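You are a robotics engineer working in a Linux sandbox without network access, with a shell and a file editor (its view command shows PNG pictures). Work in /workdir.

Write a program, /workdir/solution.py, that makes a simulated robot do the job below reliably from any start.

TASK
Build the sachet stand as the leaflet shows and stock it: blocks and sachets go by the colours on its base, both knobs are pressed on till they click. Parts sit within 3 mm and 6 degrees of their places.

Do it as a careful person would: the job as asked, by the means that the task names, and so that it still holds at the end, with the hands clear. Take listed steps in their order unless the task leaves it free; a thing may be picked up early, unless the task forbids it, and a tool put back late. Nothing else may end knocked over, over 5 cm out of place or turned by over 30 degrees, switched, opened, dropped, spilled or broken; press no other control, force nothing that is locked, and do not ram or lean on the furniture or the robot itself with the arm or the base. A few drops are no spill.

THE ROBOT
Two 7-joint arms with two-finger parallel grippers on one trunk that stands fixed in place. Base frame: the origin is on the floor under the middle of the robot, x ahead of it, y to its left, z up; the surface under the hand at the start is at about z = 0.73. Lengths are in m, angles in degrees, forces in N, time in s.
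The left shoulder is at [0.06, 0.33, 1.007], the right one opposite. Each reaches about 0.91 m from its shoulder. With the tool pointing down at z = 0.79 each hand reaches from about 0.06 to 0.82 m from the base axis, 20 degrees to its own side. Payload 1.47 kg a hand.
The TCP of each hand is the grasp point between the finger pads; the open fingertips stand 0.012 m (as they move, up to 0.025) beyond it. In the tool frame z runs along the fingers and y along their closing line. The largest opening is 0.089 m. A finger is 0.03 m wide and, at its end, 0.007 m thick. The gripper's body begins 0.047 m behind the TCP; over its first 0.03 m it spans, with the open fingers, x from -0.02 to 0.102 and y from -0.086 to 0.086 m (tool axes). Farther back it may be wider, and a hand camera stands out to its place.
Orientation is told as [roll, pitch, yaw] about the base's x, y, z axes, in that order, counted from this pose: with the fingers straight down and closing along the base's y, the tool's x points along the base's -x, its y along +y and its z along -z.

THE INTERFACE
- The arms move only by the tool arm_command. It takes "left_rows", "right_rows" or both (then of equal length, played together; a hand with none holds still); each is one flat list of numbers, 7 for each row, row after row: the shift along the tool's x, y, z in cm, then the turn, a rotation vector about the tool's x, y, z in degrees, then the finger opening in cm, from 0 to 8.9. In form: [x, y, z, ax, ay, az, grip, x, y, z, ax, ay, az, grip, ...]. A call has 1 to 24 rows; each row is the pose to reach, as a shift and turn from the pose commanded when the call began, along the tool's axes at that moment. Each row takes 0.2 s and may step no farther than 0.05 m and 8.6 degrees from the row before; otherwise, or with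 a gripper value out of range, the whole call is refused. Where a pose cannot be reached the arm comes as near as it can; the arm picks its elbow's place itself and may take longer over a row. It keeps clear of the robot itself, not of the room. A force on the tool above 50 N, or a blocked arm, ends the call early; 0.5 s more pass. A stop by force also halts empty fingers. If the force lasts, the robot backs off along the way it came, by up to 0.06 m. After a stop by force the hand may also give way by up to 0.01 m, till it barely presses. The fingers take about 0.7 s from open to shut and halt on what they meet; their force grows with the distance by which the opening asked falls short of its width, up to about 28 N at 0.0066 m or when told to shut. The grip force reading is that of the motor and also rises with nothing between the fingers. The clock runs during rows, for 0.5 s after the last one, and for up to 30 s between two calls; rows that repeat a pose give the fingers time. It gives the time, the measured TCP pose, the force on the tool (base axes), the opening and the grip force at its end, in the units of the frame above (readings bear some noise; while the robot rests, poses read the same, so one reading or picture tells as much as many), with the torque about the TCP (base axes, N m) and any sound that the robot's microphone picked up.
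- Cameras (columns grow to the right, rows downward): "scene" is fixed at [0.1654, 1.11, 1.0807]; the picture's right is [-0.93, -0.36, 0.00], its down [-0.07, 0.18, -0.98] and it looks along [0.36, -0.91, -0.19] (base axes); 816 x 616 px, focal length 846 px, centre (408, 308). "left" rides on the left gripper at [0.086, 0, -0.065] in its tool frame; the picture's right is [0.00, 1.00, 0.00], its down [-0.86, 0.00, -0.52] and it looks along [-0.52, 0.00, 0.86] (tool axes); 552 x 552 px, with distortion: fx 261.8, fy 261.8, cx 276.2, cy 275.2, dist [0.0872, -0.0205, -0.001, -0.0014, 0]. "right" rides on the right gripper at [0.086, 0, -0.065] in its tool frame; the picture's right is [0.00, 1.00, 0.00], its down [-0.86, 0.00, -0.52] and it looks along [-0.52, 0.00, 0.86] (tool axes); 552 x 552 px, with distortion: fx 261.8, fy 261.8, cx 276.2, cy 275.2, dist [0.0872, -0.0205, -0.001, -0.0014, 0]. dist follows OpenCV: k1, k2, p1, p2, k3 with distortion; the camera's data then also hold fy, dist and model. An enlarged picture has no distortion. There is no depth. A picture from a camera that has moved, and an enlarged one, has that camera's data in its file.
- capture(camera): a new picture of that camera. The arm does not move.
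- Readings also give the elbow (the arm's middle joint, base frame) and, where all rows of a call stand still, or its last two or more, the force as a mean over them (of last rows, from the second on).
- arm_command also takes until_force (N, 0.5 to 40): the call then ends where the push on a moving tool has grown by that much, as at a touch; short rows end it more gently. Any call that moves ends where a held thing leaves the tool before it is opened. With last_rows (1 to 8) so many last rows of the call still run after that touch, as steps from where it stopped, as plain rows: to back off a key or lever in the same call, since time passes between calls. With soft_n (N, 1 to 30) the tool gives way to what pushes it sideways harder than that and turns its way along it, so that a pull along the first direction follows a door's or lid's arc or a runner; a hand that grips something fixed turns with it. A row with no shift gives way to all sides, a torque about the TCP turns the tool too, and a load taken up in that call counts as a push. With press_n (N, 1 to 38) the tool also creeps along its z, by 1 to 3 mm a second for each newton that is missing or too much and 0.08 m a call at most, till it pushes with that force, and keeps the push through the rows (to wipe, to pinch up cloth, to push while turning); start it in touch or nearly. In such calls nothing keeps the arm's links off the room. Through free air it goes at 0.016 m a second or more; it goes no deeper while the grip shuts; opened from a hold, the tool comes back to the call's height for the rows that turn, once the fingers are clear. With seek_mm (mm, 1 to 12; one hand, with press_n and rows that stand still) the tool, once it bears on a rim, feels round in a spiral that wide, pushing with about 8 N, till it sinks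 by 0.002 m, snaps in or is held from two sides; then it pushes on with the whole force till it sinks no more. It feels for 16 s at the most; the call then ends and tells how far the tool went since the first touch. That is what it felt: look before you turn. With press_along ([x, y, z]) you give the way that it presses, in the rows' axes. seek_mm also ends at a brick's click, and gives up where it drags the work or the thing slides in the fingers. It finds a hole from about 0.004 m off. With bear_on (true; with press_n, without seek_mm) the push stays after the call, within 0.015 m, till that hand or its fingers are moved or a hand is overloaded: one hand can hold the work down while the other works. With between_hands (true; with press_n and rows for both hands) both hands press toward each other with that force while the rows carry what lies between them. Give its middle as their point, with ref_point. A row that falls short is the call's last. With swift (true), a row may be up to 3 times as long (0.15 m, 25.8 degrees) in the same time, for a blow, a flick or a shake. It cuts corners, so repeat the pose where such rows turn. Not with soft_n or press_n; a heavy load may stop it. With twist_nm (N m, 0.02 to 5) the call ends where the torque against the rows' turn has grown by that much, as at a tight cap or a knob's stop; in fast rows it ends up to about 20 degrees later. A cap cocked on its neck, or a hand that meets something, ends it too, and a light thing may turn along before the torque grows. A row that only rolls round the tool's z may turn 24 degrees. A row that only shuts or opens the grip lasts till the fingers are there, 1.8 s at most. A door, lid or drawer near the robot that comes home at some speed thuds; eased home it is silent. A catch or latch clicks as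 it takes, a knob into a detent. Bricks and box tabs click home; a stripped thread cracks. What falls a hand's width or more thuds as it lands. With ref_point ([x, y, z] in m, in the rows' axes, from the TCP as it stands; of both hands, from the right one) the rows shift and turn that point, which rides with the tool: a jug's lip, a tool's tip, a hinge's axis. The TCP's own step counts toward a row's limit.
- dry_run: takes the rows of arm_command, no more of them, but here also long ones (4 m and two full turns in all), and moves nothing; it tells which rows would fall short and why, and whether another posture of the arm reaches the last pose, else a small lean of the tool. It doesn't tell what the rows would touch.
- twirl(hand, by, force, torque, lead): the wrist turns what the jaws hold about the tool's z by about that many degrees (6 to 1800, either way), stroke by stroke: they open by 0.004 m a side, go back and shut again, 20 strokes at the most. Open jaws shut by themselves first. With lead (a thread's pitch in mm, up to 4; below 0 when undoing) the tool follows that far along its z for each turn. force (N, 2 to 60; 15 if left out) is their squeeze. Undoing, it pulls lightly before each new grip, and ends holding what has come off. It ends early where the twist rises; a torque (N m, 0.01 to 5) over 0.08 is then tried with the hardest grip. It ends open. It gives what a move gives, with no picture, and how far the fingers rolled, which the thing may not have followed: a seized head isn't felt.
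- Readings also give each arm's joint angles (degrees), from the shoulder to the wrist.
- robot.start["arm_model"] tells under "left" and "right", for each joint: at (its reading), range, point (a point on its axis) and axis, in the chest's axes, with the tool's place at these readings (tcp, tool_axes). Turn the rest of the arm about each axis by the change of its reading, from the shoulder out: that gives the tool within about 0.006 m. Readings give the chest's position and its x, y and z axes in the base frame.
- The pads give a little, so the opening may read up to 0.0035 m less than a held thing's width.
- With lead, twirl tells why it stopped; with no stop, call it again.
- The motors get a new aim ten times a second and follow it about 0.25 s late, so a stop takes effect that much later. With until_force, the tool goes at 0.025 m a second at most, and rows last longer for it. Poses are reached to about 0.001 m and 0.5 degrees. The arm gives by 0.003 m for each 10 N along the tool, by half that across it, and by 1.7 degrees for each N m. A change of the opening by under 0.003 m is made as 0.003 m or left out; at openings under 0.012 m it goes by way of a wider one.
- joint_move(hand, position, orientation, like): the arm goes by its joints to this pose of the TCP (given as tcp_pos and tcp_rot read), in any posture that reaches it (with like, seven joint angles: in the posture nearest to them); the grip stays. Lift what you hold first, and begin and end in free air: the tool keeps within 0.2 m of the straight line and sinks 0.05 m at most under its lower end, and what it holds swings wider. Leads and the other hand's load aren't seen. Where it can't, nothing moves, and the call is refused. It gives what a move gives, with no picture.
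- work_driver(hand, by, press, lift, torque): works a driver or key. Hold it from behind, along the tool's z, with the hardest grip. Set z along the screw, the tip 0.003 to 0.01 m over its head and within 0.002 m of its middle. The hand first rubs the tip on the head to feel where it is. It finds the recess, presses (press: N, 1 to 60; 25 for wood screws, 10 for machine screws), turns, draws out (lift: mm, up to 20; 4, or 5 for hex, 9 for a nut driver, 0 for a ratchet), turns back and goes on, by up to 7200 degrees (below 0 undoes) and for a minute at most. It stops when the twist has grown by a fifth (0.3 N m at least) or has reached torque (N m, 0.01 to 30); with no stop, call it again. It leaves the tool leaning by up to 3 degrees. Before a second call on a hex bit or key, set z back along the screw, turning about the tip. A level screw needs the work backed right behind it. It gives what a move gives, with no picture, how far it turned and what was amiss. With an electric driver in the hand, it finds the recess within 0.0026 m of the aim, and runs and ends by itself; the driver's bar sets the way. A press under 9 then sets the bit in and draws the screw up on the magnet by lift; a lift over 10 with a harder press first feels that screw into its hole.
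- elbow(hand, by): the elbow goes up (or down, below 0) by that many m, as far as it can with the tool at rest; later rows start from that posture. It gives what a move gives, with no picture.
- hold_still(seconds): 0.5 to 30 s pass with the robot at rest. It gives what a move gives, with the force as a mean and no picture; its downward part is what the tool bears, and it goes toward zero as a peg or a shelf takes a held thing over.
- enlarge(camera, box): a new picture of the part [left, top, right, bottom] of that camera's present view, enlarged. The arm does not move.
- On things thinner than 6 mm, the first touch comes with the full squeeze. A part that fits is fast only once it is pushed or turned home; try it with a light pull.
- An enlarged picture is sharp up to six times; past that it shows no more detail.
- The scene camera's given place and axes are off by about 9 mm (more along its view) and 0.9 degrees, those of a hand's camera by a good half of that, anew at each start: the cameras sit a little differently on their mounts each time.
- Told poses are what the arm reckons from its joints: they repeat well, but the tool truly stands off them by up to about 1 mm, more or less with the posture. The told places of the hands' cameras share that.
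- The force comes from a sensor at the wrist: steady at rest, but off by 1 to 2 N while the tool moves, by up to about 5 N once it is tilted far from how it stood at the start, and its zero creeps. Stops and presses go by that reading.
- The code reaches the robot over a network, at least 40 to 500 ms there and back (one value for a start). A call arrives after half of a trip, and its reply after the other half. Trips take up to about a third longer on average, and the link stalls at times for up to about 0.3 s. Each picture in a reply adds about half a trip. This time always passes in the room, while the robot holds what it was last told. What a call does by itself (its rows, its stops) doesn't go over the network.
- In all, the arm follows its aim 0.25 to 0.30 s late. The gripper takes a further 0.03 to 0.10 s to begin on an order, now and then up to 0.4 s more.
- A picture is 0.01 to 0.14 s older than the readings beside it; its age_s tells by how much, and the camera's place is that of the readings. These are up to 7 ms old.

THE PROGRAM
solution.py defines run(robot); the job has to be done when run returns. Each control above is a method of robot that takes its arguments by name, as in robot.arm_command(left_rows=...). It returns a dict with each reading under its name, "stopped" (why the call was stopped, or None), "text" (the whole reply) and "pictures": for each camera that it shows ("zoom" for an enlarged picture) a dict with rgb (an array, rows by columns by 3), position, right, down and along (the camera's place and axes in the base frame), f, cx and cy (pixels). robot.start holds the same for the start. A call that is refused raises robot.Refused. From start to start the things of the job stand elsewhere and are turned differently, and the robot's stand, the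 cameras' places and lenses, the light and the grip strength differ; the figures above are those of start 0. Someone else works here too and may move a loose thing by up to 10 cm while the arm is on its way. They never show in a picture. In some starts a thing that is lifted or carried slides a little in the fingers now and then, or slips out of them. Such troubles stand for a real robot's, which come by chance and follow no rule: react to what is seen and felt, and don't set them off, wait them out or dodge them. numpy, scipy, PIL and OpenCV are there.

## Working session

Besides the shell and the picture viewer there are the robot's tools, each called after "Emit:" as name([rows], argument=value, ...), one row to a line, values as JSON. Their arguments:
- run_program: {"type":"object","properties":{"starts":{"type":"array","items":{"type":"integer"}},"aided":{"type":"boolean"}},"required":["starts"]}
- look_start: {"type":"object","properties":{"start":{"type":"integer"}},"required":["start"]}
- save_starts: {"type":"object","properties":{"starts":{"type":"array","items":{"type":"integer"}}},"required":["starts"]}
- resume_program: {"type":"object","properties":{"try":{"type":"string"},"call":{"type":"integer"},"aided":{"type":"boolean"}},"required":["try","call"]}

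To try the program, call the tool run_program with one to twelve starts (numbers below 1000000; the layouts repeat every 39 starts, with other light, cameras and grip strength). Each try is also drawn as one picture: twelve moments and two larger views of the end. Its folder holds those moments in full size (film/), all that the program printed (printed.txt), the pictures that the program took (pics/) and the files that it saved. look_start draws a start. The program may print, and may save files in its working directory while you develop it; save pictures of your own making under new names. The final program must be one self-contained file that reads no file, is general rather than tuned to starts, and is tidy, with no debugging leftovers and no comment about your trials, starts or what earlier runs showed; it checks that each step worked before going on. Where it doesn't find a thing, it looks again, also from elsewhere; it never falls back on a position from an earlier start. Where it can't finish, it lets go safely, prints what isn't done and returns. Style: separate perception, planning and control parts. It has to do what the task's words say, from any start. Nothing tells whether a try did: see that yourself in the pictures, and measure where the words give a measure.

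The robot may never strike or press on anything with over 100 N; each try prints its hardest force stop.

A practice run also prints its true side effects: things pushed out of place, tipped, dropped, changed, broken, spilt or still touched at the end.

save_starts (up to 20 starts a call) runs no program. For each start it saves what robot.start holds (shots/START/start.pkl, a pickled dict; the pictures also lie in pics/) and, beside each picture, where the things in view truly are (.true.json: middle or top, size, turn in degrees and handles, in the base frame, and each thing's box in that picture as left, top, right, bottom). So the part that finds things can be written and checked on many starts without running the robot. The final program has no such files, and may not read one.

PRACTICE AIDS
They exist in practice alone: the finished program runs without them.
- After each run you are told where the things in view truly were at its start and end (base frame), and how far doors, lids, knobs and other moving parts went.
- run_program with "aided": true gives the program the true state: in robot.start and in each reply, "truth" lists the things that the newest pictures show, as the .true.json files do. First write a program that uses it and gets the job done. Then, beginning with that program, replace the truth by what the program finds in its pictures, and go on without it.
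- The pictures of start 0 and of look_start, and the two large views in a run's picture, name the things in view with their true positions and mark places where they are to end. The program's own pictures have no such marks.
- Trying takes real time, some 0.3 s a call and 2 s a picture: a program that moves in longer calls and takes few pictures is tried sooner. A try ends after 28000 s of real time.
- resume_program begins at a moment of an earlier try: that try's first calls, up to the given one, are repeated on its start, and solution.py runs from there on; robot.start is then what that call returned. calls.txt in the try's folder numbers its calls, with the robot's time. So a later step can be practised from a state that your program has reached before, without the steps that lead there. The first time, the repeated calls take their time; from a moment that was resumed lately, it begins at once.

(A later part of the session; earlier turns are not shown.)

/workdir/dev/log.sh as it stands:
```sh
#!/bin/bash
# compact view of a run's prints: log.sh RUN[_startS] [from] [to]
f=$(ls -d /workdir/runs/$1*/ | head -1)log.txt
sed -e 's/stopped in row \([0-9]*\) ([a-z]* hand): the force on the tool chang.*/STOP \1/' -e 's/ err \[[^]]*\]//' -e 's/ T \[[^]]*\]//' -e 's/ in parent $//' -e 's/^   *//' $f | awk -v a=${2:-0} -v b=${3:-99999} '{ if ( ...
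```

Emit:
run_program(starts=[3,4,6,2,5])

```text
start 3: the program ran to its end; ended at 238 s after 132 calls; force stops 0; side effects: none; picture: runs/019_start3/film.png
truly, at the start (base frame, m): stand base middle [0.496, -0.045, 0.738], turned -87.0 degrees; end board middle [0.427, 0.172, 0.816], turned 0.0 degrees; side rail middle [0.495, 0.248, 0.755], turned 0.0 degrees; end board middle [0.563, 0.172, 0.816], turned 0.0 degrees; side rail middle [0.495, 0.21, 0.755], turned 0.0 degrees; top bar middle [0.379, -0.057, 0.736], turned 101.0 degrees; drinks sign middle [0.495, 0.134, 0.758], turned 0.0 degrees; sachet block middle [0.65, -0.271, 0.748], turned 83.0 degrees; lime sachet middle [0.48, -0.335, 0.775], turned -90.0 degrees; lime sachet middle [0.582, -0.335, 0.775], turned -90.0 degrees; sachet block middle [0.337, -0.303, 0.748], turned 62.0 degrees; cherry sachet middle [0.409, -0.335, 0.775], turned -90.0 degrees; cherry sachet middle [0.511, -0.335, 0.775], turned -90.0 degrees; sachet block middle [0.483, -0.237, 0.748], turned 163.0 degrees; plum sachet middle [0.443, -0.335, 0.775], turned -90.0 degrees; plum sachet middle [0.545, -0.335, 0.775], turned -90.0 degrees
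truly, at the end (base frame, m): stand base middle [0.496, -0.045, 0.738], turned -87.0 degrees; end board middle [0.427, 0.172, 0.816], turned 0.0 degrees; side rail middle [0.495, 0.248, 0.755], turned 0.0 degrees; end board middle [0.563, 0.172, 0.816], turned 0.0 degrees; side rail middle [0.495, 0.21, 0.755], turned 0.0 degrees; top bar middle [0.379, -0.057, 0.736], turned 101.0 degrees; drinks sign middle [0.495, 0.134, 0.758], turned 0.0 degrees; sachet block middle [0.493, 0.021, 0.759], turned -177.0 degrees; lime sachet middle [0.48, -0.335, 0.775], turned -90.0 degrees; lime sachet middle [0.582, -0.335, 0.775], turned -90.0 degrees; sachet block middle [0.497, -0.045, 0.759], turned -177.0 degrees; cherry sachet middle [0.409, -0.335, 0.775], turned -90.0 degrees; cherry sachet middle [0.511, -0.335, 0.775], turned -90.0 degrees; sachet block middle [0.5, -0.111, 0.759], turned -177.0 degrees; plum sachet middle [0.443, -0.335, 0.775], turned -90.0 degrees; plum sachet middle [0.501, -0.124, 0.786], turned -177.0 degrees
the blue sachet is not where it was; REFUSED joint_move it found no way there; nothing moved; <run_path>.Lost: the blue sachet is not where it was; ; During handling of the above exception, another exception occurred:; ; <run_path>.Trouble: the left arm has no free way; END calls 131 sim 237.6 real 221 waiting 112 | fitted 4

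start 4: the program ran to its end; ended at 632 s after 427 calls; force stops 0; side effects: st sign is still touched; picture: runs/019_start4/film.png
truly, at the start (base frame, m): stand base middle [0.562, -0.041, 0.738], turned -90.0 degrees; end board middle [0.477, 0.172, 0.816], turned 0.0 degrees; side rail middle [0.545, 0.248, 0.755], turned 0.0 degrees; end board middle [0.613, 0.172, 0.816], turned 0.0 degrees; side rail middle [0.545, 0.21, 0.755], turned 0.0 degrees; top bar middle [0.413, -0.015, 0.736], turned -65.0 degrees; drinks sign middle [0.545, 0.134, 0.758], turned 0.0 degrees; sachet block middle [0.714, -0.255, 0.748], turned -31.0 degrees; lime sachet middle [0.53, -0.335, 0.775], turned -90.0 degrees; lime sachet middle [0.632, -0.335, 0.775], turned -90.0 degrees; sachet block middle [0.418, -0.245, 0.748], turned -160.0 degrees; cherry sachet middle [0.459, -0.335, 0.775], turned -90.0 degrees; cherry sachet middle [0.561, -0.335, 0.775], turned -90.0 degrees; sachet block middle [0.601, -0.23, 0.748], turned -17.0 degrees; plum sachet middle [0.493, -0.335, 0.775], turned -90.0 degrees; plum sachet middle [0.595, -0.335, 0.775], turned -90.0 degrees
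truly, at the end (base frame, m): stand base middle [0.562, -0.041, 0.738], turned -90.0 degrees; end board middle [0.562, -0.146, 0.817], turned 0.0 degrees; side rail middle [0.52, -0.041, 0.766], turned -90.0 degrees; end board middle [0.561, 0.064, 0.817], turned 1.0 degrees; side rail middle [0.603, -0.04, 0.766], turned -90.0 degrees; top bar middle [0.562, -0.04, 0.877], turned -90.0 degrees; drinks sign middle [0.544, 0.135, 0.779], turned 0.0 degrees; sachet block middle [0.561, 0.025, 0.759], turned 1.0 degrees; lime sachet middle [0.561, 0.039, 0.786], turned -179.0 degrees; lime sachet middle [0.562, 0.013, 0.786], turned -179.0 degrees; sachet block middle [0.562, -0.04, 0.759], turned -179.0 degrees; cherry sachet middle [0.563, -0.055, 0.786], turned -179.0 degrees; cherry sachet middle [0.563, -0.028, 0.786], turned -179.0 degrees; sachet block middle [0.563, -0.107, 0.759], turned 0.0 degrees; plum sachet middle [0.563, -0.094, 0.786], turned -180.0 degrees; plum sachet middle [0.563, -0.119, 0.786], turned -180.0 degrees
clicked True; clicked True; <run_path>.Trouble: the left arm has no free way; END calls 427 sim 631.6 real 489 waiting 337 | fitted 16

start 6: the program ran to its end; ended at 521 s after 227 calls; force stops 0; side effects: none; picture: runs/019_start6/film.png
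truly, at the start (base frame, m): stand base middle [0.552, 0.039, 0.738], turned -79.0 degrees; end board middle [0.477, 0.272, 0.816], turned 0.0 degrees; side rail middle [0.545, 0.348, 0.755], turned 0.0 degrees; end board middle [0.613, 0.272, 0.816], turned 0.0 degrees; side rail middle [0.545, 0.31, 0.755], turned 0.0 degrees; top bar middle [0.417, 0.041, 0.736], turned -85.0 degrees; drinks sign middle [0.545, 0.234, 0.758], turned 0.0 degrees; sachet block middle [0.698, -0.193, 0.748], turned -104.0 degrees; lime sachet middle [0.529, -0.235, 0.775], turned -90.0 degrees; lime sachet middle [0.631, -0.235, 0.775], turned -90.0 degrees; sachet block middle [0.382, -0.236, 0.748], turned -90.0 degrees; cherry sachet middle [0.459, -0.235, 0.775], turned -90.0 degrees; cherry sachet middle [0.561, -0.235, 0.775], turned -90.0 degrees; sachet block middle [0.561, -0.147, 0.748], turned -174.0 degrees; plum sachet middle [0.493, -0.235, 0.775], turned -90.0 degrees; plum sachet middle [0.595, -0.235, 0.775], turned -90.0 degrees
truly, at the end (base frame, m): stand base middle [0.552, 0.039, 0.738], turned -79.0 degrees; end board middle [0.477, 0.272, 0.816], turned 0.0 degrees; side rail middle [0.545, 0.348, 0.755], turned 0.0 degrees; end board middle [0.613, 0.272, 0.816], turned 0.0 degrees; side rail middle [0.545, 0.31, 0.755], turned 0.0 degrees; top bar middle [0.417, 0.041, 0.736], turned -85.0 degrees; drinks sign middle [0.545, 0.234, 0.758], turned 0.0 degrees; sachet block middle [0.54, 0.103, 0.759], turned 11.0 degrees; lime sachet middle [0.529, -0.235, 0.775], turned -90.0 degrees; lime sachet middle [0.631, -0.235, 0.775], turned -90.0 degrees; sachet block middle [0.552, 0.039, 0.759], turned 11.0 degrees; cherry sachet middle [0.556, 0.026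, 0.786], turned -169.0 degrees; cherry sachet middle [0.561, -0.235, 0.775], turned -90.0 degrees; sachet block middle [0.565, -0.026, 0.759], turned -169.0 degrees; plum sachet middle [0.569, -0.04, 0.786], turned -169.0 degrees; plum sachet middle [0.562, -0.011, 0.786], turned -169.0 degrees
the blue block is not where it was; the red sachet is not where it was; the red sachet is not where it was; <run_path>.Lost: the red sachet is not where it was; ; During handling of the above exception, another exception occurred:; ; <run_path>.Trouble: the red sachet is not to be found; END calls 227 sim 519.7 real 320 waiting 212 | fitted 6

start 2: the program ran to its end; ended at 322 s after 191 calls; force stops 0; side effects: none; picture: runs/019_start2/film.png
truly, at the start (base frame, m): stand base middle [0.688, -0.098, 0.738], turned -96.0 degrees; end board middle [0.577, 0.122, 0.816], turned 0.0 degrees; side rail middle [0.645, 0.198, 0.755], turned 0.0 degrees; end board middle [0.713, 0.122, 0.816], turned 0.0 degrees; side rail middle [0.645, 0.16, 0.755], turned 0.0 degrees; top bar middle [0.498, -0.097, 0.736], turned 90.0 degrees; drinks sign middle [0.645, 0.084, 0.758], turned 0.0 degrees; sachet block middle [0.749, -0.292, 0.748], turned -170.0 degrees; lime sachet middle [0.63, -0.385, 0.775], turned -90.0 degrees; lime sachet middle [0.732, -0.385, 0.775], turned -90.0 degrees; sachet block middle [0.505, -0.288, 0.748], turned -158.0 degrees; cherry sachet middle [0.559, -0.385, 0.775], turned -90.0 degrees; cherry sachet middle [0.661, -0.385, 0.775], turned -90.0 degrees; sachet block middle [0.636, -0.3, 0.748], turned -6.0 degrees; plum sachet middle [0.593, -0.385, 0.775], turned -90.0 degrees; plum sachet middle [0.695, -0.385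, 0.775], turned -90.0 degrees
truly, at the end (base frame, m): stand base middle [0.688, -0.098, 0.738], turned -96.0 degrees; end board middle [0.577, 0.122, 0.816], turned 0.0 degrees; side rail middle [0.645, 0.198, 0.755], turned 0.0 degrees; end board middle [0.713, 0.122, 0.816], turned 0.0 degrees; side rail middle [0.645, 0.16, 0.755], turned 0.0 degrees; top bar middle [0.498, -0.097, 0.736], turned 90.0 degrees; drinks sign middle [0.645, 0.084, 0.758], turned 0.0 degrees; sachet block middle [0.694, -0.032, 0.759], turned -5.0 degrees; lime sachet middle [0.63, -0.385, 0.775], turned -90.0 degrees; lime sachet middle [0.732, -0.385, 0.775], turned -90.0 degrees; sachet block middle [0.688, -0.098, 0.759], turned -5.0 degrees; cherry sachet middle [0.559, -0.385, 0.775], turned -90.0 degrees; cherry sachet middle [0.687, -0.113, 0.786], turned -5.0 degrees; sachet block middle [0.682, -0.163, 0.759], turned -5.0 degrees; plum sachet middle [0.683, -0.151, 0.786], turned 175.0 degrees; plum sachet middle [0.681, -0.178, 0.786], turned 175.0 degrees
the red sachet is not where it was; REFUSED joint_move it found no way there; nothing moved; <run_path>.Lost: the red sachet is not where it was; ; During handling of the above exception, another exception occurred:; ; <run_path>.Trouble: the left arm has no free way; END calls 190 sim 321.7 real 275 waiting 158 | fitted 6

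start 5: the program ran to its end; ended at 241 s after 124 calls; force stops 0; side effects: none; picture: runs/019_start5/film.png
truly, at the start (base frame, m): stand base middle [0.677, -0.032, 0.738], turned -92.0 degrees; end board middle [0.627, 0.172, 0.816], turned 0.0 degrees; side rail middle [0.695, 0.248, 0.755], turned 0.0 degrees; end board middle [0.763, 0.172, 0.816], turned 0.0 degrees; side rail middle [0.695, 0.21, 0.755], turned 0.0 degrees; top bar middle [0.576, -0.027, 0.736], turned -88.0 degrees; drinks sign middle [0.695, 0.134, 0.758], turned 0.0 degrees; sachet block middle [0.774, -0.223, 0.748], turned 103.0 degrees; lime sachet middle [0.68, -0.335, 0.775], turned -90.0 degrees; lime sachet middle [0.782, -0.335, 0.775], turned -90.0 degrees; sachet block middle [0.565, -0.234, 0.748], turned -114.0 degrees; cherry sachet middle [0.609, -0.335, 0.775], turned -90.0 degrees; cherry sachet middle [0.711, -0.335, 0.775], turned -90.0 degrees; sachet block middle [0.665, -0.24, 0.748], turned -175.0 degrees; plum sachet middle [0.643, -0.335, 0.775], turned -90.0 degrees; plum sachet middle [0.745, -0.335, 0.775], turned -90.0 degrees
truly, at the end (base frame, m): stand base middle [0.677, -0.032, 0.738], turned -92.0 degrees; end board middle [0.627, 0.172, 0.816], turned 0.0 degrees; side rail middle [0.695, 0.248, 0.755], turned 0.0 degrees; end board middle [0.763, 0.172, 0.816], turned 0.0 degrees; side rail middle [0.695, 0.21, 0.755], turned 0.0 degrees; top bar middle [0.576, -0.027, 0.736], turned -88.0 degrees; drinks sign middle [0.695, 0.134, 0.758], turned 0.0 degrees; sachet block middle [0.679, 0.035, 0.759], turned 179.0 degrees; lime sachet middle [0.68, -0.335, 0.775], turned -90.0 degrees; lime sachet middle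 [0.782, -0.335, 0.775], turned -90.0 degrees; sachet block middle [0.677, -0.032, 0.759], turned -1.0 degrees; cherry sachet middle [0.609, -0.335, 0.775], turned -90.0 degrees; cherry sachet middle [0.711, -0.335, 0.775], turned -90.0 degrees; sachet block middle [0.676, -0.098, 0.759], turned 179.0 degrees; plum sachet middle [0.643, -0.335, 0.775], turned -90.0 degrees; plum sachet middle [0.745, -0.335, 0.775], turned -90.0 degrees
<run_path>.Trouble: the right arm did not get there (stopped in row 4 (right hand): the held thing left the to; END calls 124 sim 240.5 real 211 waiting 106 | fitted 3
```

```bash
cd /workdir; dev/log.sh 019_start3 100 135 | cut -c1-190 | head -24; echo; dev/log.sh 019_start5 105 135 | cut -c1-190 | head -24
```

```text
fit_101_inspect 1.2s base:625/0.92 red_block:492/0.99 green_block:860/0.99 blue_block:39/0.79 True
at (492.6 20.6 741.0 | -0.2 -0.3 -176.9) in parent (65.3 -0.0 11.0 | 0.2 0.1 90.0)
fitted: green block
knob later [ 607.21 -174.29] 2.2199602701425976
knob later [661.61 -31.52] 2.5599824928635644
== #101 183s blue sachet right tilt 0 bite 28 at 0 open 24/18 drop 0 cost 0.5 (0.1s)
fit_103_locate 0.2s rack_of_sachets:302/0.57 green_sachet:200/0.15 blue_sachet:179/0.99 red_sachet:170/0.83 green_sachet:32/0.41 True
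at (545.4 -335.2 734.4 | 1.3 -1.4 -89.8) in parent (-52.6 0.2 4.0 | 1.3 1.3 90.0)
fit_105_locate 0.2s rack_of_sachets:293/0.47 green_sachet:136/0.07 blue_sachet:177/0.92 red_sachet:103/0.88 green_sachet:64/0.50 True
at (545.5 -335.6 734.5 | 1.5 -1.6 -90.0) in parent (-52.8 0.2 4.0 | 1.5 1.4 89.9)
#106 197s r [ 543.2 -337.2  813.1] F [0.1, -0.4, 0.3] w 0.0244  
#108 200s r [ 542.6 -337.5  849.2] F [0.2, 0.0, 0.0] w 0.0063  
fit_113_measure 1.4s base:479/0.89 blue_sachet:703/0.92 red_block:680/0.99 green_block:298/0.98 blue_block:886/0.99 True
miss (-1.4 2.1 56.2 | 1.1 0.2 -0.2) hold (1.8 -0.7 0.8 | -1.2 0.1 -0.1) drift (-0.3 0.4 0.1 | -0.0 -0.0 0.0) (-0.9 0.3 -1.6 | -0.1 -0.1 -0.0) base (496.5 -44.5 730.0 | -0.0 -0.0 93.0)
#114 211s r [ 499.2 -125.6  860.2] F [0.3, 0.0, 0.5] w 0.0063  
fit_118_measure 1.5s base:709/0.93 blue_sachet:855/0.89 red_block:891/0.99 green_block:458/0.99 blue_block:1105/0.95 True
miss (-0.8 1.0 36.5 | 0.2 0.4 0.0) hold (1.1 -1.1 1.3 | -1.5 0.4 -0.2) drift (0.1 0.5 -0.0 | 0.0 -0.1 0.0) (-0.9 0.2 -1.8 | -0.0 -0.1 -0.0) base (496.1 -44.5 730.0 | -0.0 -0.0 93.0)
#119 218s r [ 500.3 -125.2  824.5] F [0.3, 0.2, 1.2] w 0.0063 STOP 22  
low (-1.2 0.4 0.8 | -0.0 -0.1 0.0)
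fit_124_inspect 0.7s base:583/0.89 blue_sachet:484/0.93 red_block:725/0.99 green_block:441/0.99 blue_block:821/0.91 True
at (501.2 -123.6 745.4 | -0.2 -0.3 -176.8) in parent (-79.3 -1.0 15.4 | 0.3 0.1 90.1)
fitted: blue sachet
== #124 221s blue sachet right tilt 0 bite 23 at 0 open 24/13 drop 0 cost 0.8 (0.1s)
fit_126_locate 0.2s rack_of_sachets:299/0.56 red_sachet:27/0.52 green_sachet:170/0.12 blue_sachet:177/0.98 red_sachet:157/0.89 True

fit_106_locate 0.0s knob:65/0.91 True
at (866.0 -16.8 730.1 | 0.0 -0.0 -1.3)
#107 204s r [855.7 -23.1 759.2] F [1.6, 0.8, 2.0] w 0.0441  
#109 207s r [854.8 -22.8 778.1] F [2.0, 1.2, 1.7] w 0.026  
#111 213s r [ 523.8 -190.8  766.4] F [-1.3, 0.0, 1.9] w 0.026  
#112 216s r [ 524.1 -190.3  757.4] F [-1.2, 0.0, 2.5] w 0.026 STOP 12  
knob later [ 880.68 -198.79] 8.483100799452446
knob later [ 530. -260.] 2.6238148676193456
fit_118_locate 0.0s knob:70/0.99 True
at (881.4 -198.5 730.0 | -0.0 -0.0 -1.9)
fit_120_locate 0.0s knob:48/1.00 True
at (881.1 -198.4 730.1 | -0.0 -0.0 -3.1)
#121 236s r [ 870.3 -197.7  760. ] F [1.2, 0.6, 2.5] w 0.0441  
#123 239s r [ 870.2 -197.8  780. ] F [1.0, 0.4, 2.0] w 0.0256  
#124 240s r [ 854.  -200.5  856. ] F [0.7, 1.0, 2.4] w 0.0 STOP 4 (right hand): the held thing left the tool; the commanded pose is now the measured  
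Traceback (most recent call last):
File "solution.py", line 1880, in run
else: _run(SPY)
~~~~^^^^^
File "solution.py", line 1780, in run
builder.build()
~~~~~~~~~~~~~^^
File "solution.py", line 1755, in build
self.bring_knobs_near()
```

```bash
cd /workdir; grep -B4 "not where it was" runs/019_start6/log.txt runs/019_start2/log.txt | grep -E "fit_|==" | cut -c1-190; cat > dev/pecks.sh <<'E'
#!/bin/bash
# pecks.sh RUNDIRS : lowering calls for each part
for d in "$@"; do echo -n "$(basename $d): "; awk '/^==/{printf " %s%s", substr($4,1,1), substr($5,1,3); printf ":"} /^      low/{printf "|"}' $d/log.txt; echo; done
E
chmod +x dev/pecks.sh; dev/pecks.sh runs/019*
```

```text
runs/019_start6/log.txt-   fit_035_locate 0.2s blue_block:363/1.00 True
runs/019_start6/log.txt-   fit_037_locate 0.2s blue_block:363/0.18 False
runs/019_start6/log.txt-== #168 368s red sachet right tilt 0 bite 28 at 0 open 24/18 drop 0 cost 0.7 (0.0s)
runs/019_start6/log.txt-   fit_170_locate 0.1s rack_of_sachets:351/0.80 green_sachet:18/0.61 red_sachet:178/0.43 green_sachet:163/0.24 False
runs/019_start6/log.txt-== #209 464s red sachet left tilt 10 bite 23 at -7 open 24/13 drop 0 cost 2.1 (0.8s)
runs/019_start6/log.txt-   fit_213_locate 0.0s  False
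runs/019_start6/log.txt-  File "solution.py", line 1695, in fit_part
runs/019_start2/log.txt-== #184 304s red sachet right tilt 5 bite 28 at 3 open 24/18 drop 0 cost 1.0 (0.0s)
runs/019_start2/log.txt-   fit_187_locate 0.1s rack_of_sachets:243/0.91 green_sachet:5/0.60 red_sachet:118/0.44 False
runs/019_start2/log.txt-  File "solution.py", line 1695, in fit_part
019_start2:  bblo:| rblo:| gblo:| bsac:| bsac:| rsac:| rsac:
019_start3:  bblo:| rblo:| gblo:| bsac:| bsac:
019_start4:  bblo:| rblo:| gblo:|| bsac:| bsac:| rsac:| rsac:| gsac:| gsac:| eboa:| eboa:| srai:| srai:| tbar:| krig:| klef:| slef:
019_start5:  bblo:| rblo:|| gblo:|
019_start6:  bblo: bblo:|| rblo:| gblo:| bsac:| bsac:| rsac: rsac:| rsac:
```

```bash
cd /workdir && ls && wc -l src/* dev/* && cat src/00_head* src/10_geometry* src/20_kit*
```

```text
dev
pics
py
runs
shots
show.py
show2.py
solution.py
src
start0
tmp
    10 src/00_head.py
   170 src/10_geometry.py
   130 src/20_kit.py
   273 src/30_edges.py
   144 src/40_finding.py
   170 src/45_scene.py
   114 src/50_kinematics.py
   230 src/55_planning.py
    74 src/58_leaflet.py
   163 src/70_control.py
   282 src/90_task.py
    40 dev/ba.py
   102 dev/dbg.py
    10 dev/e1.py
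    14 dev/e2.py
    24 dev/e3.py
    21 dev/e4.py
    33 dev/e5.py
    30 dev/e6.py
    13 dev/e7.py
     8 dev/ed.py
    30 dev/edges.py
    55 dev/explib.py
     4 dev/log.sh
     8 dev/mk.sh
    17 dev/mont.py
    15 dev/ortho0.py
     3 dev/pecks.sh
     9 dev/pics.py
    19 dev/rec.py
     3 dev/res.sh
    16 dev/rp.py
    27 dev/t1.py
    19 dev/t10.py
     6 dev/t11.py
     7 dev/t12.py
     8 dev/t13.py
     9 dev/t14.py
     8 dev/t2.py
    26 dev/t3.py
    14 dev/t4.py
     7 dev/t5.py
    59 dev/t6.py
    33 dev/t7.py
    18 dev/t8.py
    34 dev/t9.py
    59 dev/tools.py
  2568 total
"""Build the sachet stand as its leaflet shows, and stock it."""

import functools
import itertools

import cv2
import numpy as np
from scipy import fft, ndimage
from scipy.spatial import ConvexHull
from scipy.spatial.transform import Rotation
# ----------------------------------------------------------------------------
# Geometry.  Lengths are in millimetres, angles in degrees, poses are 4x4.
# ----------------------------------------------------------------------------

UP = np.array([0.0, 0.0, 1.0])


def pose(xyz=(0, 0, 0), yaw=0.0, pitch=0.0, roll=0.0):
    T = np.eye(4)
    T[:3, :3] = Rotation.from_euler("xyz", [roll, pitch, yaw], degrees=True).as_matrix()
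    T[:3, 3] = xyz
    return T


def shift(x=0.0, y=0.0, z=0.0):
    T = np.eye(4)
    T[:3, 3] = x, y, z
    return T


def twist(v):
    """The pose made of a shift v[:3] and a rotation vector v[3:]."""
    T = shift(*v[:3])
    T[:3, :3] = cv2.Rodrigues(np.radians(np.asarray(v[3:], float)))[0]
    return T


def untwist(T):
    return np.r_[T[:3, 3], Rotation.from_matrix(T[:3, :3]).as_rotvec(degrees=True)]


def inv(T):
    out = np.eye(4)
    out[:3, :3] = T[:3, :3].T
    out[:3, 3] = -T[:3, :3].T @ T[:3, 3]
    return out


def apply(T, points):
    return np.asarray(points, float) @ T[:3, :3].T + T[:3, 3]


def gap(A, B):
    """Distance and angle between two poses."""
    v = untwist(inv(A) @ B)
    return np.linalg.norm(v[:3]), np.linalg.norm(v[3:])


def blend(A, B, s):
    return A @ twist(s * untwist(inv(A) @ B))


def raised(T, height):
    return shift(z=height) @ T


def heading(T):
    return np.degrees(np.arctan2(T[1, 0], T[0, 0]))


def lean(T):
    return np.degrees(np.arccos(np.clip(T[2, 2], -1, 1)))


def wrap(angle, period=360.0):
    return (angle + period / 2) % period - period / 2


def unit(v):
    v = np.asarray(v, float)
    return v / np.maximum(np.linalg.norm(v, axis=-1, keepdims=True), 1e-12)


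def box(x0, x1, y0, y1, z0, z1):
    return np.array(list(itertools.product((x0, x1), (y0, y1), (z0, z1))), float)


def loop(corners):
    corners = np.asarray(corners, float)
    return list(zip(corners, np.roll(corners, -1, axis=0)))


def rectangle(x, y, half_x, half_y, z):
    return np.array([(x + a * half_x, y + b * half_y, z) for a, b in ((1, 1), (-1, 1), (-1, -1), (1, -1))])


def circle(x, y, radius, z, n=20):
    a = np.arange(n) * 2 * np.pi / n
    return np.c_[x + radius * np.cos(a), y + radius * np.sin(a), np.full(n, z)]


def frustum_edges(top, bottom):
    return loop(top) + loop(bottom) + list(zip(top, bottom))


def sample(edges, step):
    """Evenly spaced points on the edges, and the edges' directions there."""
    points, tangents = [np.zeros((0, 3))], [np.zeros((0, 3))]
    for a, b in edges:
        n = max(1, int(round(np.linalg.norm(b - a) / step)))
        points.append(a + (np.arange(n)[:, None] + 0.5) / n * (b - a))
        tangents.append(np.tile(unit(b - a), (n, 1)))
    return np.vstack(points), np.vstack(tangents)


def creases(hull):
    for k, (corners, beside) in enumerate(zip(hull.simplices, hull.neighbors)):
        for j in range(3):
            if beside[j] > k and hull.equations[k, :3] @ hull.equations[beside[j], :3] < 0.9999:
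                yield hull.points[corners[j - 1]], hull.points[corners[j - 2]]


class Shape:
    """A rigid part: convex solids, which hide and collide, and edges, which show in pictures."""

    def __init__(self, solids, edges=(), step=3.0):
        hulls = [ConvexHull(np.asarray(s, float)) for s in solids]
        faces = [np.unique(h.equations.round(6), axis=0) for h in hulls]
        most = max(len(f) for f in faces)
        self.planes = np.array([f[np.arange(most) % len(f)] for f in faces])
        self.corners = np.vstack([h.points[h.vertices] for h in hulls])
        self.low, self.high = self.corners.min(0), self.corners.max(0)
        self.middle, self.radius = (self.low + self.high) / 2, np.linalg.norm(self.high - self.low) / 2
        self.wire = np.vstack([self.corners, sample([e for h in hulls for e in creases(h)], 5.0)[0]])
        self.points, self.tangents = sample(edges, step)

    def outline(self, eye):
        """Edge points and their directions as seen from eye (all in the part's frame)."""
        return self.points, self.tangents

    def heights(self, points):
        return (points @ self.planes[..., :3].reshape(-1, 3).T).reshape(-1, *self.planes.shape[:2]) + self.planes[..., 3]

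    def distance(self, points):
        """How far points lie outside the part (at least); negative inside."""
        return self.heights(points).max(2).min(1)

    def nearest(self, points, limit):
        """The least of these distances, or limit if that is less."""
        near = ((points > self.low - limit) & (points < self.high + limit)).all(1)
        return min(limit, self.distance(points[near]).min()) if near.any() else limit

    def hides(self, points, eye, margin):
        """Which points the part, grown by margin, hides from eye."""
        off_line = np.linalg.norm(np.cross(unit(points - eye), self.middle - eye), axis=1)
        hidden = off_line < self.radius + 2 * abs(margin)
        a = self.heights(points[hidden]) - margin
        slope = self.heights(eye[None]) - margin - a
        t = -a / np.where(np.abs(slope) < 1e-9, 1e-9, slope)
        enter = np.where(slope <= -1e-9, t, 0.0).max(2).clip(0, None)
        leave = np.where(slope > -1e-9, t, 1.0).min(2).clip(None, 1)
        hidden[hidden] = (leave > enter).any(1)
        return hidden


class Turned(Shape):
    """A cylinder with a bevelled top; where its sides show depends on the eye."""

    def __init__(self, radius, shoulder, crown, height):
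        rings = [(radius, 0), (radius, shoulder), (crown, height)]
        super().__init__([np.vstack([circle(0, 0, r, z, 24) for r, z in rings])],
                         loop(circle(0, 0, radius, 0, 48)) + loop(circle(0, 0, crown, height, 48)))
        self.girth, self.levels = radius, np.linspace(1, shoulder - 1, 12)

    def outline(self, eye):
        towards = np.arctan2(eye[1], eye[0])
        aside = np.arccos(self.girth / max(np.hypot(*eye[:2]), self.girth))
        sides = [(self.girth * np.cos(a), self.girth * np.sin(a), z)
                 for a in (towards - aside, towards + aside) for z in self.levels]
        return np.vstack([self.points, sides]), np.vstack([self.tangents, np.tile(UP, (len(sides), 1))])
# ----------------------------------------------------------------------------
# The kit and the gripper.  Each part's frame lies in the middle of its foot, x along it, z up.
# ----------------------------------------------------------------------------

TABLE = 730.0
FULLY_OPEN = 88.8
BEVEL = 0.13
CAMERA = pose((86, 0, -65), yaw=90, roll=-31.13)

# Logarithms of red and of blue against green, and of the brightness against the table's.
TINTS = {"red": (0.95, -0.03, -0.5), "green": (-0.62, -0.57, -0.3), "blue": (-0.35, 0.53, -0.4),
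         "walnut": (0.22, -0.18, -0.75), "oak": (0.13, -0.28, -0.1), "grey": (-0.04, 0.05, -0.7),
         "black": (-0.02, 0.04, -1.2), "paper": (-0.02, 0.0, 0.0)}
COLOURS = ("red", "green", "blue")


def slab(half_x, half_y, height, openings=(), step=3.0):
    """A cuboid with rectangular openings (x, y, half_x, half_y) in its top."""
    x, y = half_x - BEVEL, half_y - BEVEL
    edges = frustum_edges(rectangle(0, 0, x, y, height), rectangle(0, 0, x, y, 3 * BEVEL))
    edges += [edge for opening in openings for edge in loop(rectangle(*opening, height))]
    return Shape([box(-half_x, half_x, -half_y, half_y, 0, height)], edges, step)


def plate(thickness, half_outline, pieces, step=2.5):
    """A symmetric upright plate, from the right half of its outline and convex pieces that fill it."""
    def face(corners, side):
        return np.array([(x, side * thickness / 2, z) for x, z in corners], float)

    outline = mirrored(half_outline)
    return Shape([np.vstack([face(p, 1), face(p, -1)]) for p in pieces],
                 frustum_edges(face(outline, 1), face(outline, -1)), step)


def mirrored(half):
    return [*half, *((-x, z) for x, z in half[::-1])]


def both_sides(piece):
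    return [piece, [(-x, z) for x, z in piece]]


def sachet_shape():
    def sheet(half_x, y, z0, z1):
        return np.array([(half_x, y, z0), (half_x, y, z1), (-half_x, y, z1), (-half_x, y, z0)])

    rim = sheet(32.5, 0, 0, 82)
    seals = [edge for y in (-0.6, 0.6) for edge in loop(sheet(29.7, y, 3.7, 77.1))]
    return Shape([np.vstack([rim, box(-16, 16, -3.2, 3.2, 20, 58)])], loop(rim) + seals, 2.0)


def board_shape():
    half = [(28.4, 0), (30, 2.5), (30, 10), (55, 10), (55, 58.5), (53.5, 60), (47, 60), (45.5, 57),
            (45.5, 30), (38.5, 30), (38.5, 57), (18, 135), (7, 135), (7, 159.5), (5.3, 162)]
    return plate(6, half, [mirrored([*half[:2], (30, 20)]), mirrored([(55, 10), (55, 30)]),
                           mirrored([(38.5, 10), *half[10:12]]), mirrored([(7, 100), *half[13:]]),
                           *both_sides([*half[3:8], (45.5, 10)])])


def rail_shape():
    half = [(99.8, 0), (101.5, 2.5), (101.5, 20), (108.5, 20), (108.5, 2.5), (110.2, 0), (125, 0), (125, 36), (121, 40)]
    return plate(6, half, [mirrored([*half[:2], (101.5, 40)]), mirrored([(125, 20), *half[7:]]),
                           *both_sides([*half[4:8], (108.5, 36)])])


def sign_shape():
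    half = [(43.5, 0), (45, 3), (45, 43), (41, 47)]
    return plate(4, half, [mirrored(half)], 2.0)


class Kind:
    """A sort of part.

    grips:  for each axis that the fingers may close along, how far aside and how deep they may bite
    entry:  how far above its seat the part first meets the stand
    feel:   how widely to feel for the opening there, along and across, if the part bears on the rim
    slack:  how far it can shift and turn once it is seated
    """

    def __init__(self, name, shape, tint=None, grips=(), entry=0.0, feel=(1, 1), turns=(0, 180),
                 slack=(0.5, 0.5, 0.1, 0.1, 0.1, 0.6)):
        self.name, self.shape, self.tint, self.grips = name, shape, tint, grips
        self.entry, self.feel, self.turns, self.slack = entry, np.array(feel), turns, slack


POCKETS = (-66, 0, 66)
POCKET_FLOOR = 11.0
ALONG, ACROSS = (1.0, 0.0, 0.0), (0.0, 1.0, 0.0)

BASE = Kind("base", slab(125, 56, 16, [(x, 0, 26.75, 37.75) for x in POCKETS]
                         + [(x, 0, 3.4, 30.4) for x in (-105, 105)]), "walnut")
PLATE_RACK = Kind("rack of boards", slab(132.3, 72, 15, step=4), "grey")
SACHET_RACK = Kind("rack of sachets", slab(102.5, 37, 30, [(34.2 * (k - 2.5), 0, 7.5, 34) for k in range(6)]), "grey")
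BLOCK = Kind("block", slab(37, 26, 36, [(0, y, 34, 7.4) for y in (-13.5, 13.5)], 2.0),
             grips=[(ACROSS, (0, 10, 20), (14, 20, 26)), (ALONG, (0, 10), (14, 20, 26))], entry=5)
SACHET = Kind("sachet", sachet_shape(), grips=[(ACROSS, (0, 12, 24), (23, 28))], entry=32, feel=(1.5, 1.5))
BOARD = Kind("end board", board_shape(), "oak", [(ACROSS, (0, 12, 24, 36), (30, 40, 52))], 10, (0.3, 1),
             slack=(0.3, 0.3, 0.1, 0.6, 0.1, 0.4))
RAIL = Kind("side rail", rail_shape(), "oak", [(ACROSS, (0, 33), (9, 14)), (ACROSS, range(72, 128, 4), (16, 24, 32))], 50)
BAR = Kind("top bar", slab(125, 15, 12, [(0, 0, 45.5, 2.45), (-105, 0, 3.55, 7.7), (105, 0, 3.55, 7.7)], 2.0), "oak",
           [(ACROSS, (0, 16, 32), (10.5, 8.5))], 27, (1, 0.5), slack=(0.7, 0.6, 0.3, 0.5, 0.1, 0.3))
KNOB = Kind("knob", Turned(13, 17, 11, 21), "walnut",
            [((np.cos(a), np.sin(a), 0.0), (0, 4, 8, 11), (11, 14, 17)) for a in np.radians(range(0, 180, 30))],
            15, (1.5, 1.5), range(0, 360, 30))
SIGN = Kind("sign", sign_shape(), "black", [(ACROSS, (0, 12, 24), (18, 26))], 8, (0.3, 1))

PLATE_SLOTS = [(SIGN, shift(0, -57, 5)), (BOARD, shift(-68, -19, 5)), (BOARD, shift(68, -19, 5)),
               (RAIL, shift(0, 19, 5)), (RAIL, shift(0, 57, 5))]
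SACHET_SLOTS = [pose((34.2 * (k - 2.5), 0, 4), 90) for k in range(6)]


def fingertip(opening):
    """How far the fingertips stand beyond the TCP."""
    return np.sqrt(55 ** 2 - (opening / 2 - 8) ** 2) - 30


@functools.lru_cache(maxsize=None)
def gripper_shape(opening, pads=True, camera=True):
    h, t = opening / 2, fingertip(opening)
    elbow_y, elbow_z = np.interp(opening, (0, 50, 89), (53, 72, 86)), np.interp(opening, (0, 50, 89), (-42, -54, -70))
    link = [(h + 3, t - 46), (h + 14, t - 37), (h + 18, t - 43), (elbow_y, elbow_z + 4), (50, -85), (30, -50)]
    solids = [box(-32, 32, -52, 52, -130, -44), box(-48, 48, -50, 50, -290, -130), box(-62, -30, -20, 20, -122, -78)]
    for side in (1, -1):
        solids.append(np.array([(x, side * y, z) for y, z in link for x in (-13, 13)]))
        solids.append(box(-8.5, 8.5, side * (h + 7), side * (h + 13), t - 40, t - 10))
        if pads:
            solids.append(box(-15.3, 15.3, side * h, side * (h + 7), t - 45, t))
    if camera:
        solids.append(np.vstack([box(68, 106, -17, 17, -92, -47), box(30, 35, -8, 8, -130, -115)]))
    return Shape(solids)
```

```bash
cd /workdir && cat src/30_edges*
```

```text
# ----------------------------------------------------------------------------
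# Perception, part 1: cameras, and fitting the parts' edges to pictures.
# ----------------------------------------------------------------------------

FIXED = (0,) * 6


class Frame:
    """A pose within its parent.  A fit may move it from its prior by about its spread."""

    def __init__(self, T=None, parent=None, spread=FIXED):
        self.T, self.parent = np.eye(4) if T is None else T.copy(), parent
        self.loosen(spread)

    def loosen(self, spread):
        self.prior, self.spread = self.T.copy(), np.array(spread, float)

    @property
    def world(self):
        return self.T if self.parent is None else self.parent.world @ self.T

    @property
    def chain(self):
        return [self] + ([] if self.parent is None else self.parent.chain)

    def attach(self, parent, world=None):
        world = self.world if world is None else world
        self.T, self.parent = world.copy() if parent is None else inv(parent.world) @ world, parent


class Body(Frame):
    """A shape at a pose.  A fit seeks its edges, unless it only stands in the way."""

    def __init__(self, shape, T, parent=None):
        super().__init__(T, parent)
        self.shape, self.sought = shape, False
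        self.seen = self.matched = 0

    @property
    def support(self):
        return self.matched / max(self.seen, 1)

    @property
    def corners(self):
        return apply(self.world, self.shape.corners)

    @property
    def middle(self):
        return apply(self.world, self.shape.middle)


class View:
    """A picture and its camera: the told place, corrected for the mount and for the drift of the arm."""

    def __init__(self, picture, mount, drift=None):
        self.rgb = np.ascontiguousarray(picture["rgb"])
        self.size = np.array(self.rgb.shape[1::-1])
        self.focal = np.array([picture["f"], picture.get("fy", picture["f"])], float)
        self.centre = np.array([picture["cx"], picture["cy"]]) - 0.5
        self.dist = np.asarray(picture.get("dist", np.zeros(5)), float)
        camera = shift(*(1000 * np.asarray(picture["position"])))
        axes = np.array([picture["right"], picture["down"], picture["along"]]).T
        camera[:3, :3] = Rotation.from_matrix(axes).as_matrix()
        self.told, self.mount, self.drift, self.screens = camera @ inv(CAMERA), mount, drift or Frame(), []
        self.tone = cv2.GaussianBlur(np.log(self.rgb.astype(np.float32) + 14), (0, 0), 0.8)
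        self.grain = 1.5 * float(np.median(np.abs(np.diff(self.tone, axis=1)).mean(2))) + 0.001

    @property
    def tool(self):
        return self.told @ self.drift.T

    @property
    def T(self):
        return self.tool @ CAMERA @ self.mount.T

    def pixels(self, local):
        """Pixels of points given in the camera's frame; far outside the picture where they are out of sight."""
        n = local[..., :2] / np.maximum(local[..., 2:], 1.0)
        r2 = (n ** 2).sum(-1, keepdims=True)
        k1, k2, p1, p2, k3 = self.dist
        skew = 2 * n * (n @ [p2, p1])[..., None] + r2 * [p2, p1]
        bent = n * (1 + r2 * (k1 + r2 * (k2 + r2 * k3))) + skew
        return np.where(r2 < 3.5, bent, n * 10) * self.focal + self.centre

    def project(self, points):
        return self.pixels(apply(inv(self.T), points))

    def rays(self, pixels):
        K = np.array([[self.focal[0], 0, self.centre[0]], [0, self.focal[1], self.centre[1]], [0, 0, 1]])
        n = cv2.undistortPoints(np.asarray(pixels, float).reshape(-1, 1, 2), K, self.dist)[:, 0]
        return np.c_[n, np.ones(len(n))] @ self.T[:3, :3].T

    def on_level(self, pixels, z):
        rays, eye = self.rays(pixels), self.T[:3, 3]
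        return eye + rays * ((z - eye[2]) / rays[:, 2:])

    def inside(self, pixels, border=2):
        return ((pixels > border) & (pixels < self.size - 1 - border)).all(-1)

    def shows(self, points, bodies=()):
        """Which points are in the picture, hidden neither by the grippers nor by the bodies."""
        shown = self.inside(self.project(points))
        eye = self.T[:3, 3]
        for other in [*bodies, *self.screens]:
            back = inv(other.world)
            margin = -0.25 if other.sought else 1.0
            shown[shown] = ~other.shape.hides(apply(back, points[shown]), apply(back, eye), margin)
        return shown


def lookup(image, pixels):
    """Interpolated values of the image at an (a, b, 2) array of pixels."""
    return cv2.remap(image, pixels.astype(np.float32), None, cv2.INTER_LINEAR, borderMode=cv2.BORDER_REPLICATE)


class Trace:
    """The edge points of one body in one view, and the steps of tone found across them."""

    def __init__(self, view, body, points, tangents, reach):
        self.view, self.body = view, body
        relative = inv(view.T) @ body.world
        local = apply(relative, points)
        pixels = view.pixels(local)
        along = view.pixels(apply(relative, points + 0.5 * tangents)) - pixels
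        zoom = view.focal[0] / np.maximum(local[:, 2], 1.0)
        keep = np.linalg.norm(along, axis=1) > 0.12 * zoom
        self.points, self.origin, self.zoom = points[keep], pixels[keep], zoom[keep]
        self.count = len(self.points)
        if not self.count:
            return
        along = unit(along[keep])
        self.normals = np.c_[-along[:, 1], along[:, 0]]
        self.half = int(np.clip(reach * np.median(self.zoom), 3, 80)) + 3
        across = np.arange(-self.half - 1, self.half + 2)
        lines = self.origin[:, None] + across[:, None] * self.normals[:, None]
        tone = np.mean([lookup(view.tone, lines + s * along[:, None]) for s in (-3, -1.5, 0, 1.5, 3)], axis=0)
        slope = np.sqrt((((tone[:, 2:] - tone[:, :-2]) / 2) ** 2).mean(2)) * view.inside(lines[:, 1:-1], 1)
        left, middle, right = slope[:, :-2], slope[:, 1:-1], slope[:, 2:]
        peak = np.where((middle > left) & (middle >= right), middle, 0)
        best = np.argsort(-peak, axis=1)[:, :8]
        left, middle, right, peak = (np.take_along_axis(a, best, 1) for a in (left, middle, right, peak))
        self.steps = best + 1 - self.half + (right - left) / np.maximum(4 * middle - 2 * left - 2 * right, 1e-9)
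        near = ndimage.maximum_filter1d(slope, 9, axis=1)[:, 1:-1]
        contrast = (peak / np.maximum(np.take_along_axis(near, best, 1), 1e-9)) ** 0.7
        excess = np.clip(peak - 1.2 * view.grain, 0, None)
        self.strength = contrast * excess / (excess + 2.0 * view.grain + 0.004)

    def offsets(self):
        """Where the edge points now fall along their search lines, and how that changes with each frame."""
        view, camera = self.view, self.view.T
        local = apply(inv(camera) @ self.body.world, self.points)
        pixels = view.pixels(local)
        g = np.stack([((view.pixels(local + 0.01 * e) - pixels) * self.normals).sum(1) / 0.01
                      for e in np.eye(3)], axis=1)
        slopes = {}
        for frame, T, sign in [(view.mount, camera, -1), (view.drift, view.tool, -1),
                               *((frame, frame.world, 1) for frame in self.body.chain)]:
            back = inv(T) @ camera
            own = sign * g @ back[:3, :3].T
            slopes[frame] = slopes.get(frame, 0) + np.c_[own, np.radians(np.cross(apply(back, local), own))]
        return ((pixels - self.origin) * self.normals).sum(1), slopes

    def match(self, offsets, width):
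        """The way from each point to its most likely step of tone, in pixels, and the trust in that."""
        ways = self.steps - offsets[:, None]
        trust = self.strength * np.exp(-0.5 * (ways / self.width(width)[:, None]) ** 2)
        best = trust.argmax(1)[:, None]
        return np.take_along_axis(ways, best, 1)[:, 0], np.take_along_axis(trust, best, 1)[:, 0]

    def width(self, millimetres):
        return np.hypot(millimetres * self.zoom, 0.6)

    def scores(self, moves, width):
        """How well the edges would fit if the points were moved by each row of moves (pixels)."""
        line = np.arange(-2 * self.half, 2 * self.half + 1) / 2
        table = (self.strength[:, :, None] * np.exp(
            -0.5 * ((self.steps[:, :, None] - line) / self.width(width)[:, None, None]) ** 2)).max(1)
        table[:, [0, -1]] = 0
        index = np.clip(np.rint(2 * moves + 2 * self.half).astype(np.int32), 0, len(line) - 1)
        return table[np.arange(self.count), index].sum(1)


def trace_all(views, bodies, reach, carrier=None):
    """The traces of the sought bodies, or only those that move with the frame carrier."""
    traces = []
    for view in views:
        sought = [b for b in bodies if b.sought and carrier in (None, view.drift, *b.chain)]
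        if not sought:
            continue
        outlines = [b.shape.outline(apply(inv(b.world), view.T[:3, 3])) for b in sought]
        shown = view.shows(np.vstack([apply(b.world, o[0]) for b, o in zip(sought, outlines)]), bodies)
        parts = np.split(shown, np.cumsum([len(o[0]) for o in outlines])[:-1])
        traces += [Trace(view, b, o[0][keep], o[1][keep], reach)
                   for b, o, keep in zip(sought, outlines, parts) if keep.any()]
    return [t for t in traces if t.count]


def hunt(views, bodies, frame, spans, rounds=3, pull=0.01, draws=2500):
    """Search widely for the frame's pose, within spans (shifts and turns about its own axes)."""
    spans, back = np.array(spans, float), inv(frame.world)
    radius = max((np.linalg.norm(apply(back, b.corners), axis=1).mean() for b in bodies if frame in b.chain), default=0)
    size = max(spans[:3].max(), np.radians(spans[3:].max()) * radius)
    traces = trace_all(views, bodies, 1.6 * size, frame)
    if not traces:
        return
    slopes = [t.offsets()[1][frame] for t in traces]
    random = np.random.default_rng(0)
    leaders, scale = np.zeros((1, 6)), 1.0
    for _ in range(rounds):
        tries = leaders[random.integers(len(leaders), size=draws)] + scale * spans * random.uniform(-1, 1, (draws, 6))
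        tries = np.vstack([leaders, tries.clip(-spans, spans)])
        width = max(0.12 * scale * size, 0.25)
        score = sum(t.scores(tries @ s.T, width) for t, s in zip(traces, slopes))
        score = score * (1 - pull * ((tries / np.maximum(spans, 1e-9)) ** 2).sum(1))
        leaders = tries[np.argsort(-score)[:draws // 150]]
        scale *= 0.35
    frame.T = frame.T @ twist(leaders[0])


def hunt_from(views, bodies, frame, starts, spans):
    """Search from each of the starts and keep the best pose: the present one, unless another is clearly better."""
    results = []
    for k, T in enumerate([frame.T, *starts]):
        frame.T = T.copy()
        if k:
            hunt(views, bodies, frame, spans, 2)
        if not any(max(gap(frame.T, other)) < 0.7 for _, other in results):
            frame.prior = frame.T.copy()
            results.append((refine(views, bodies, (0.6, 0.3), frame) * (1.0 if k else 1.04), frame.T))
    frame.T = max(results, key=lambda r: r[0])[1]
    frame.prior = frame.T.copy()


def refine(views, bodies, widths=(0.8, 0.4, 0.2), only=None):
    """Adjust the loose frames together, or only one, till the edges lie on the steps of tone.  Returns how well."""
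    frames = [*(f for b in bodies if b.sought for f in b.chain), *(v.mount for v in views), *(v.drift for v in views)]
    frames = [f for f in dict.fromkeys(frames) if f.spread.any() and only in (None, f)]
    columns = {f: 6 * k + np.arange(6) for k, f in enumerate(frames)}
    stiffness = np.concatenate([1 / np.maximum(f.spread, 1e-4) ** 2 for f in frames] + [np.zeros(0)])
    for width in widths:
        traces = trace_all(views, bodies, 3 * width, only)
        for _ in range(3 if frames else 0):
            H = np.diag(stiffness)
            g = -stiffness * np.concatenate([untwist(inv(f.prior) @ f.T) for f in frames])
            for trace in traces:
                offsets, slopes = trace.offsets()
                ways, trust = trace.match(offsets, width)
                loose = [f for f in slopes if f in columns]
                if loose:
                    J, index = np.hstack([slopes[f] for f in loose]), np.concatenate([columns[f] for f in loose])
                    weighted = J.T * (trust / (2 * trace.width(width)) ** 2)
                    H[np.ix_(index, index)] += weighted @ J
                    g[index] += weighted @ ways
            step = np.linalg.solve(H, g)
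            for frame in frames:
                frame.T = frame.T @ twist(step[columns[frame]])
    for body in bodies:
        body.seen = body.matched = 0
    total = 0.0
    for trace in traces:
        trust = trace.match(trace.offsets()[0], 0.3)[1]
        trace.body.seen += trace.count
        trace.body.matched += int((trust > 0.2).sum())
        total += trust.sum()
    return total / (sum(t.count for t in traces) + 30)


def prepare(bodies, spreads):
    """Set up a fit: the frames in spreads are loose, and what rides on them shows its edges."""
    for frame in dict.fromkeys([*spreads, *(f for b in bodies for f in b.chain)]):
        frame.loosen(spreads.get(frame, FIXED))
    for body in bodies:
        body.sought = any(f in spreads for f in body.chain)
```

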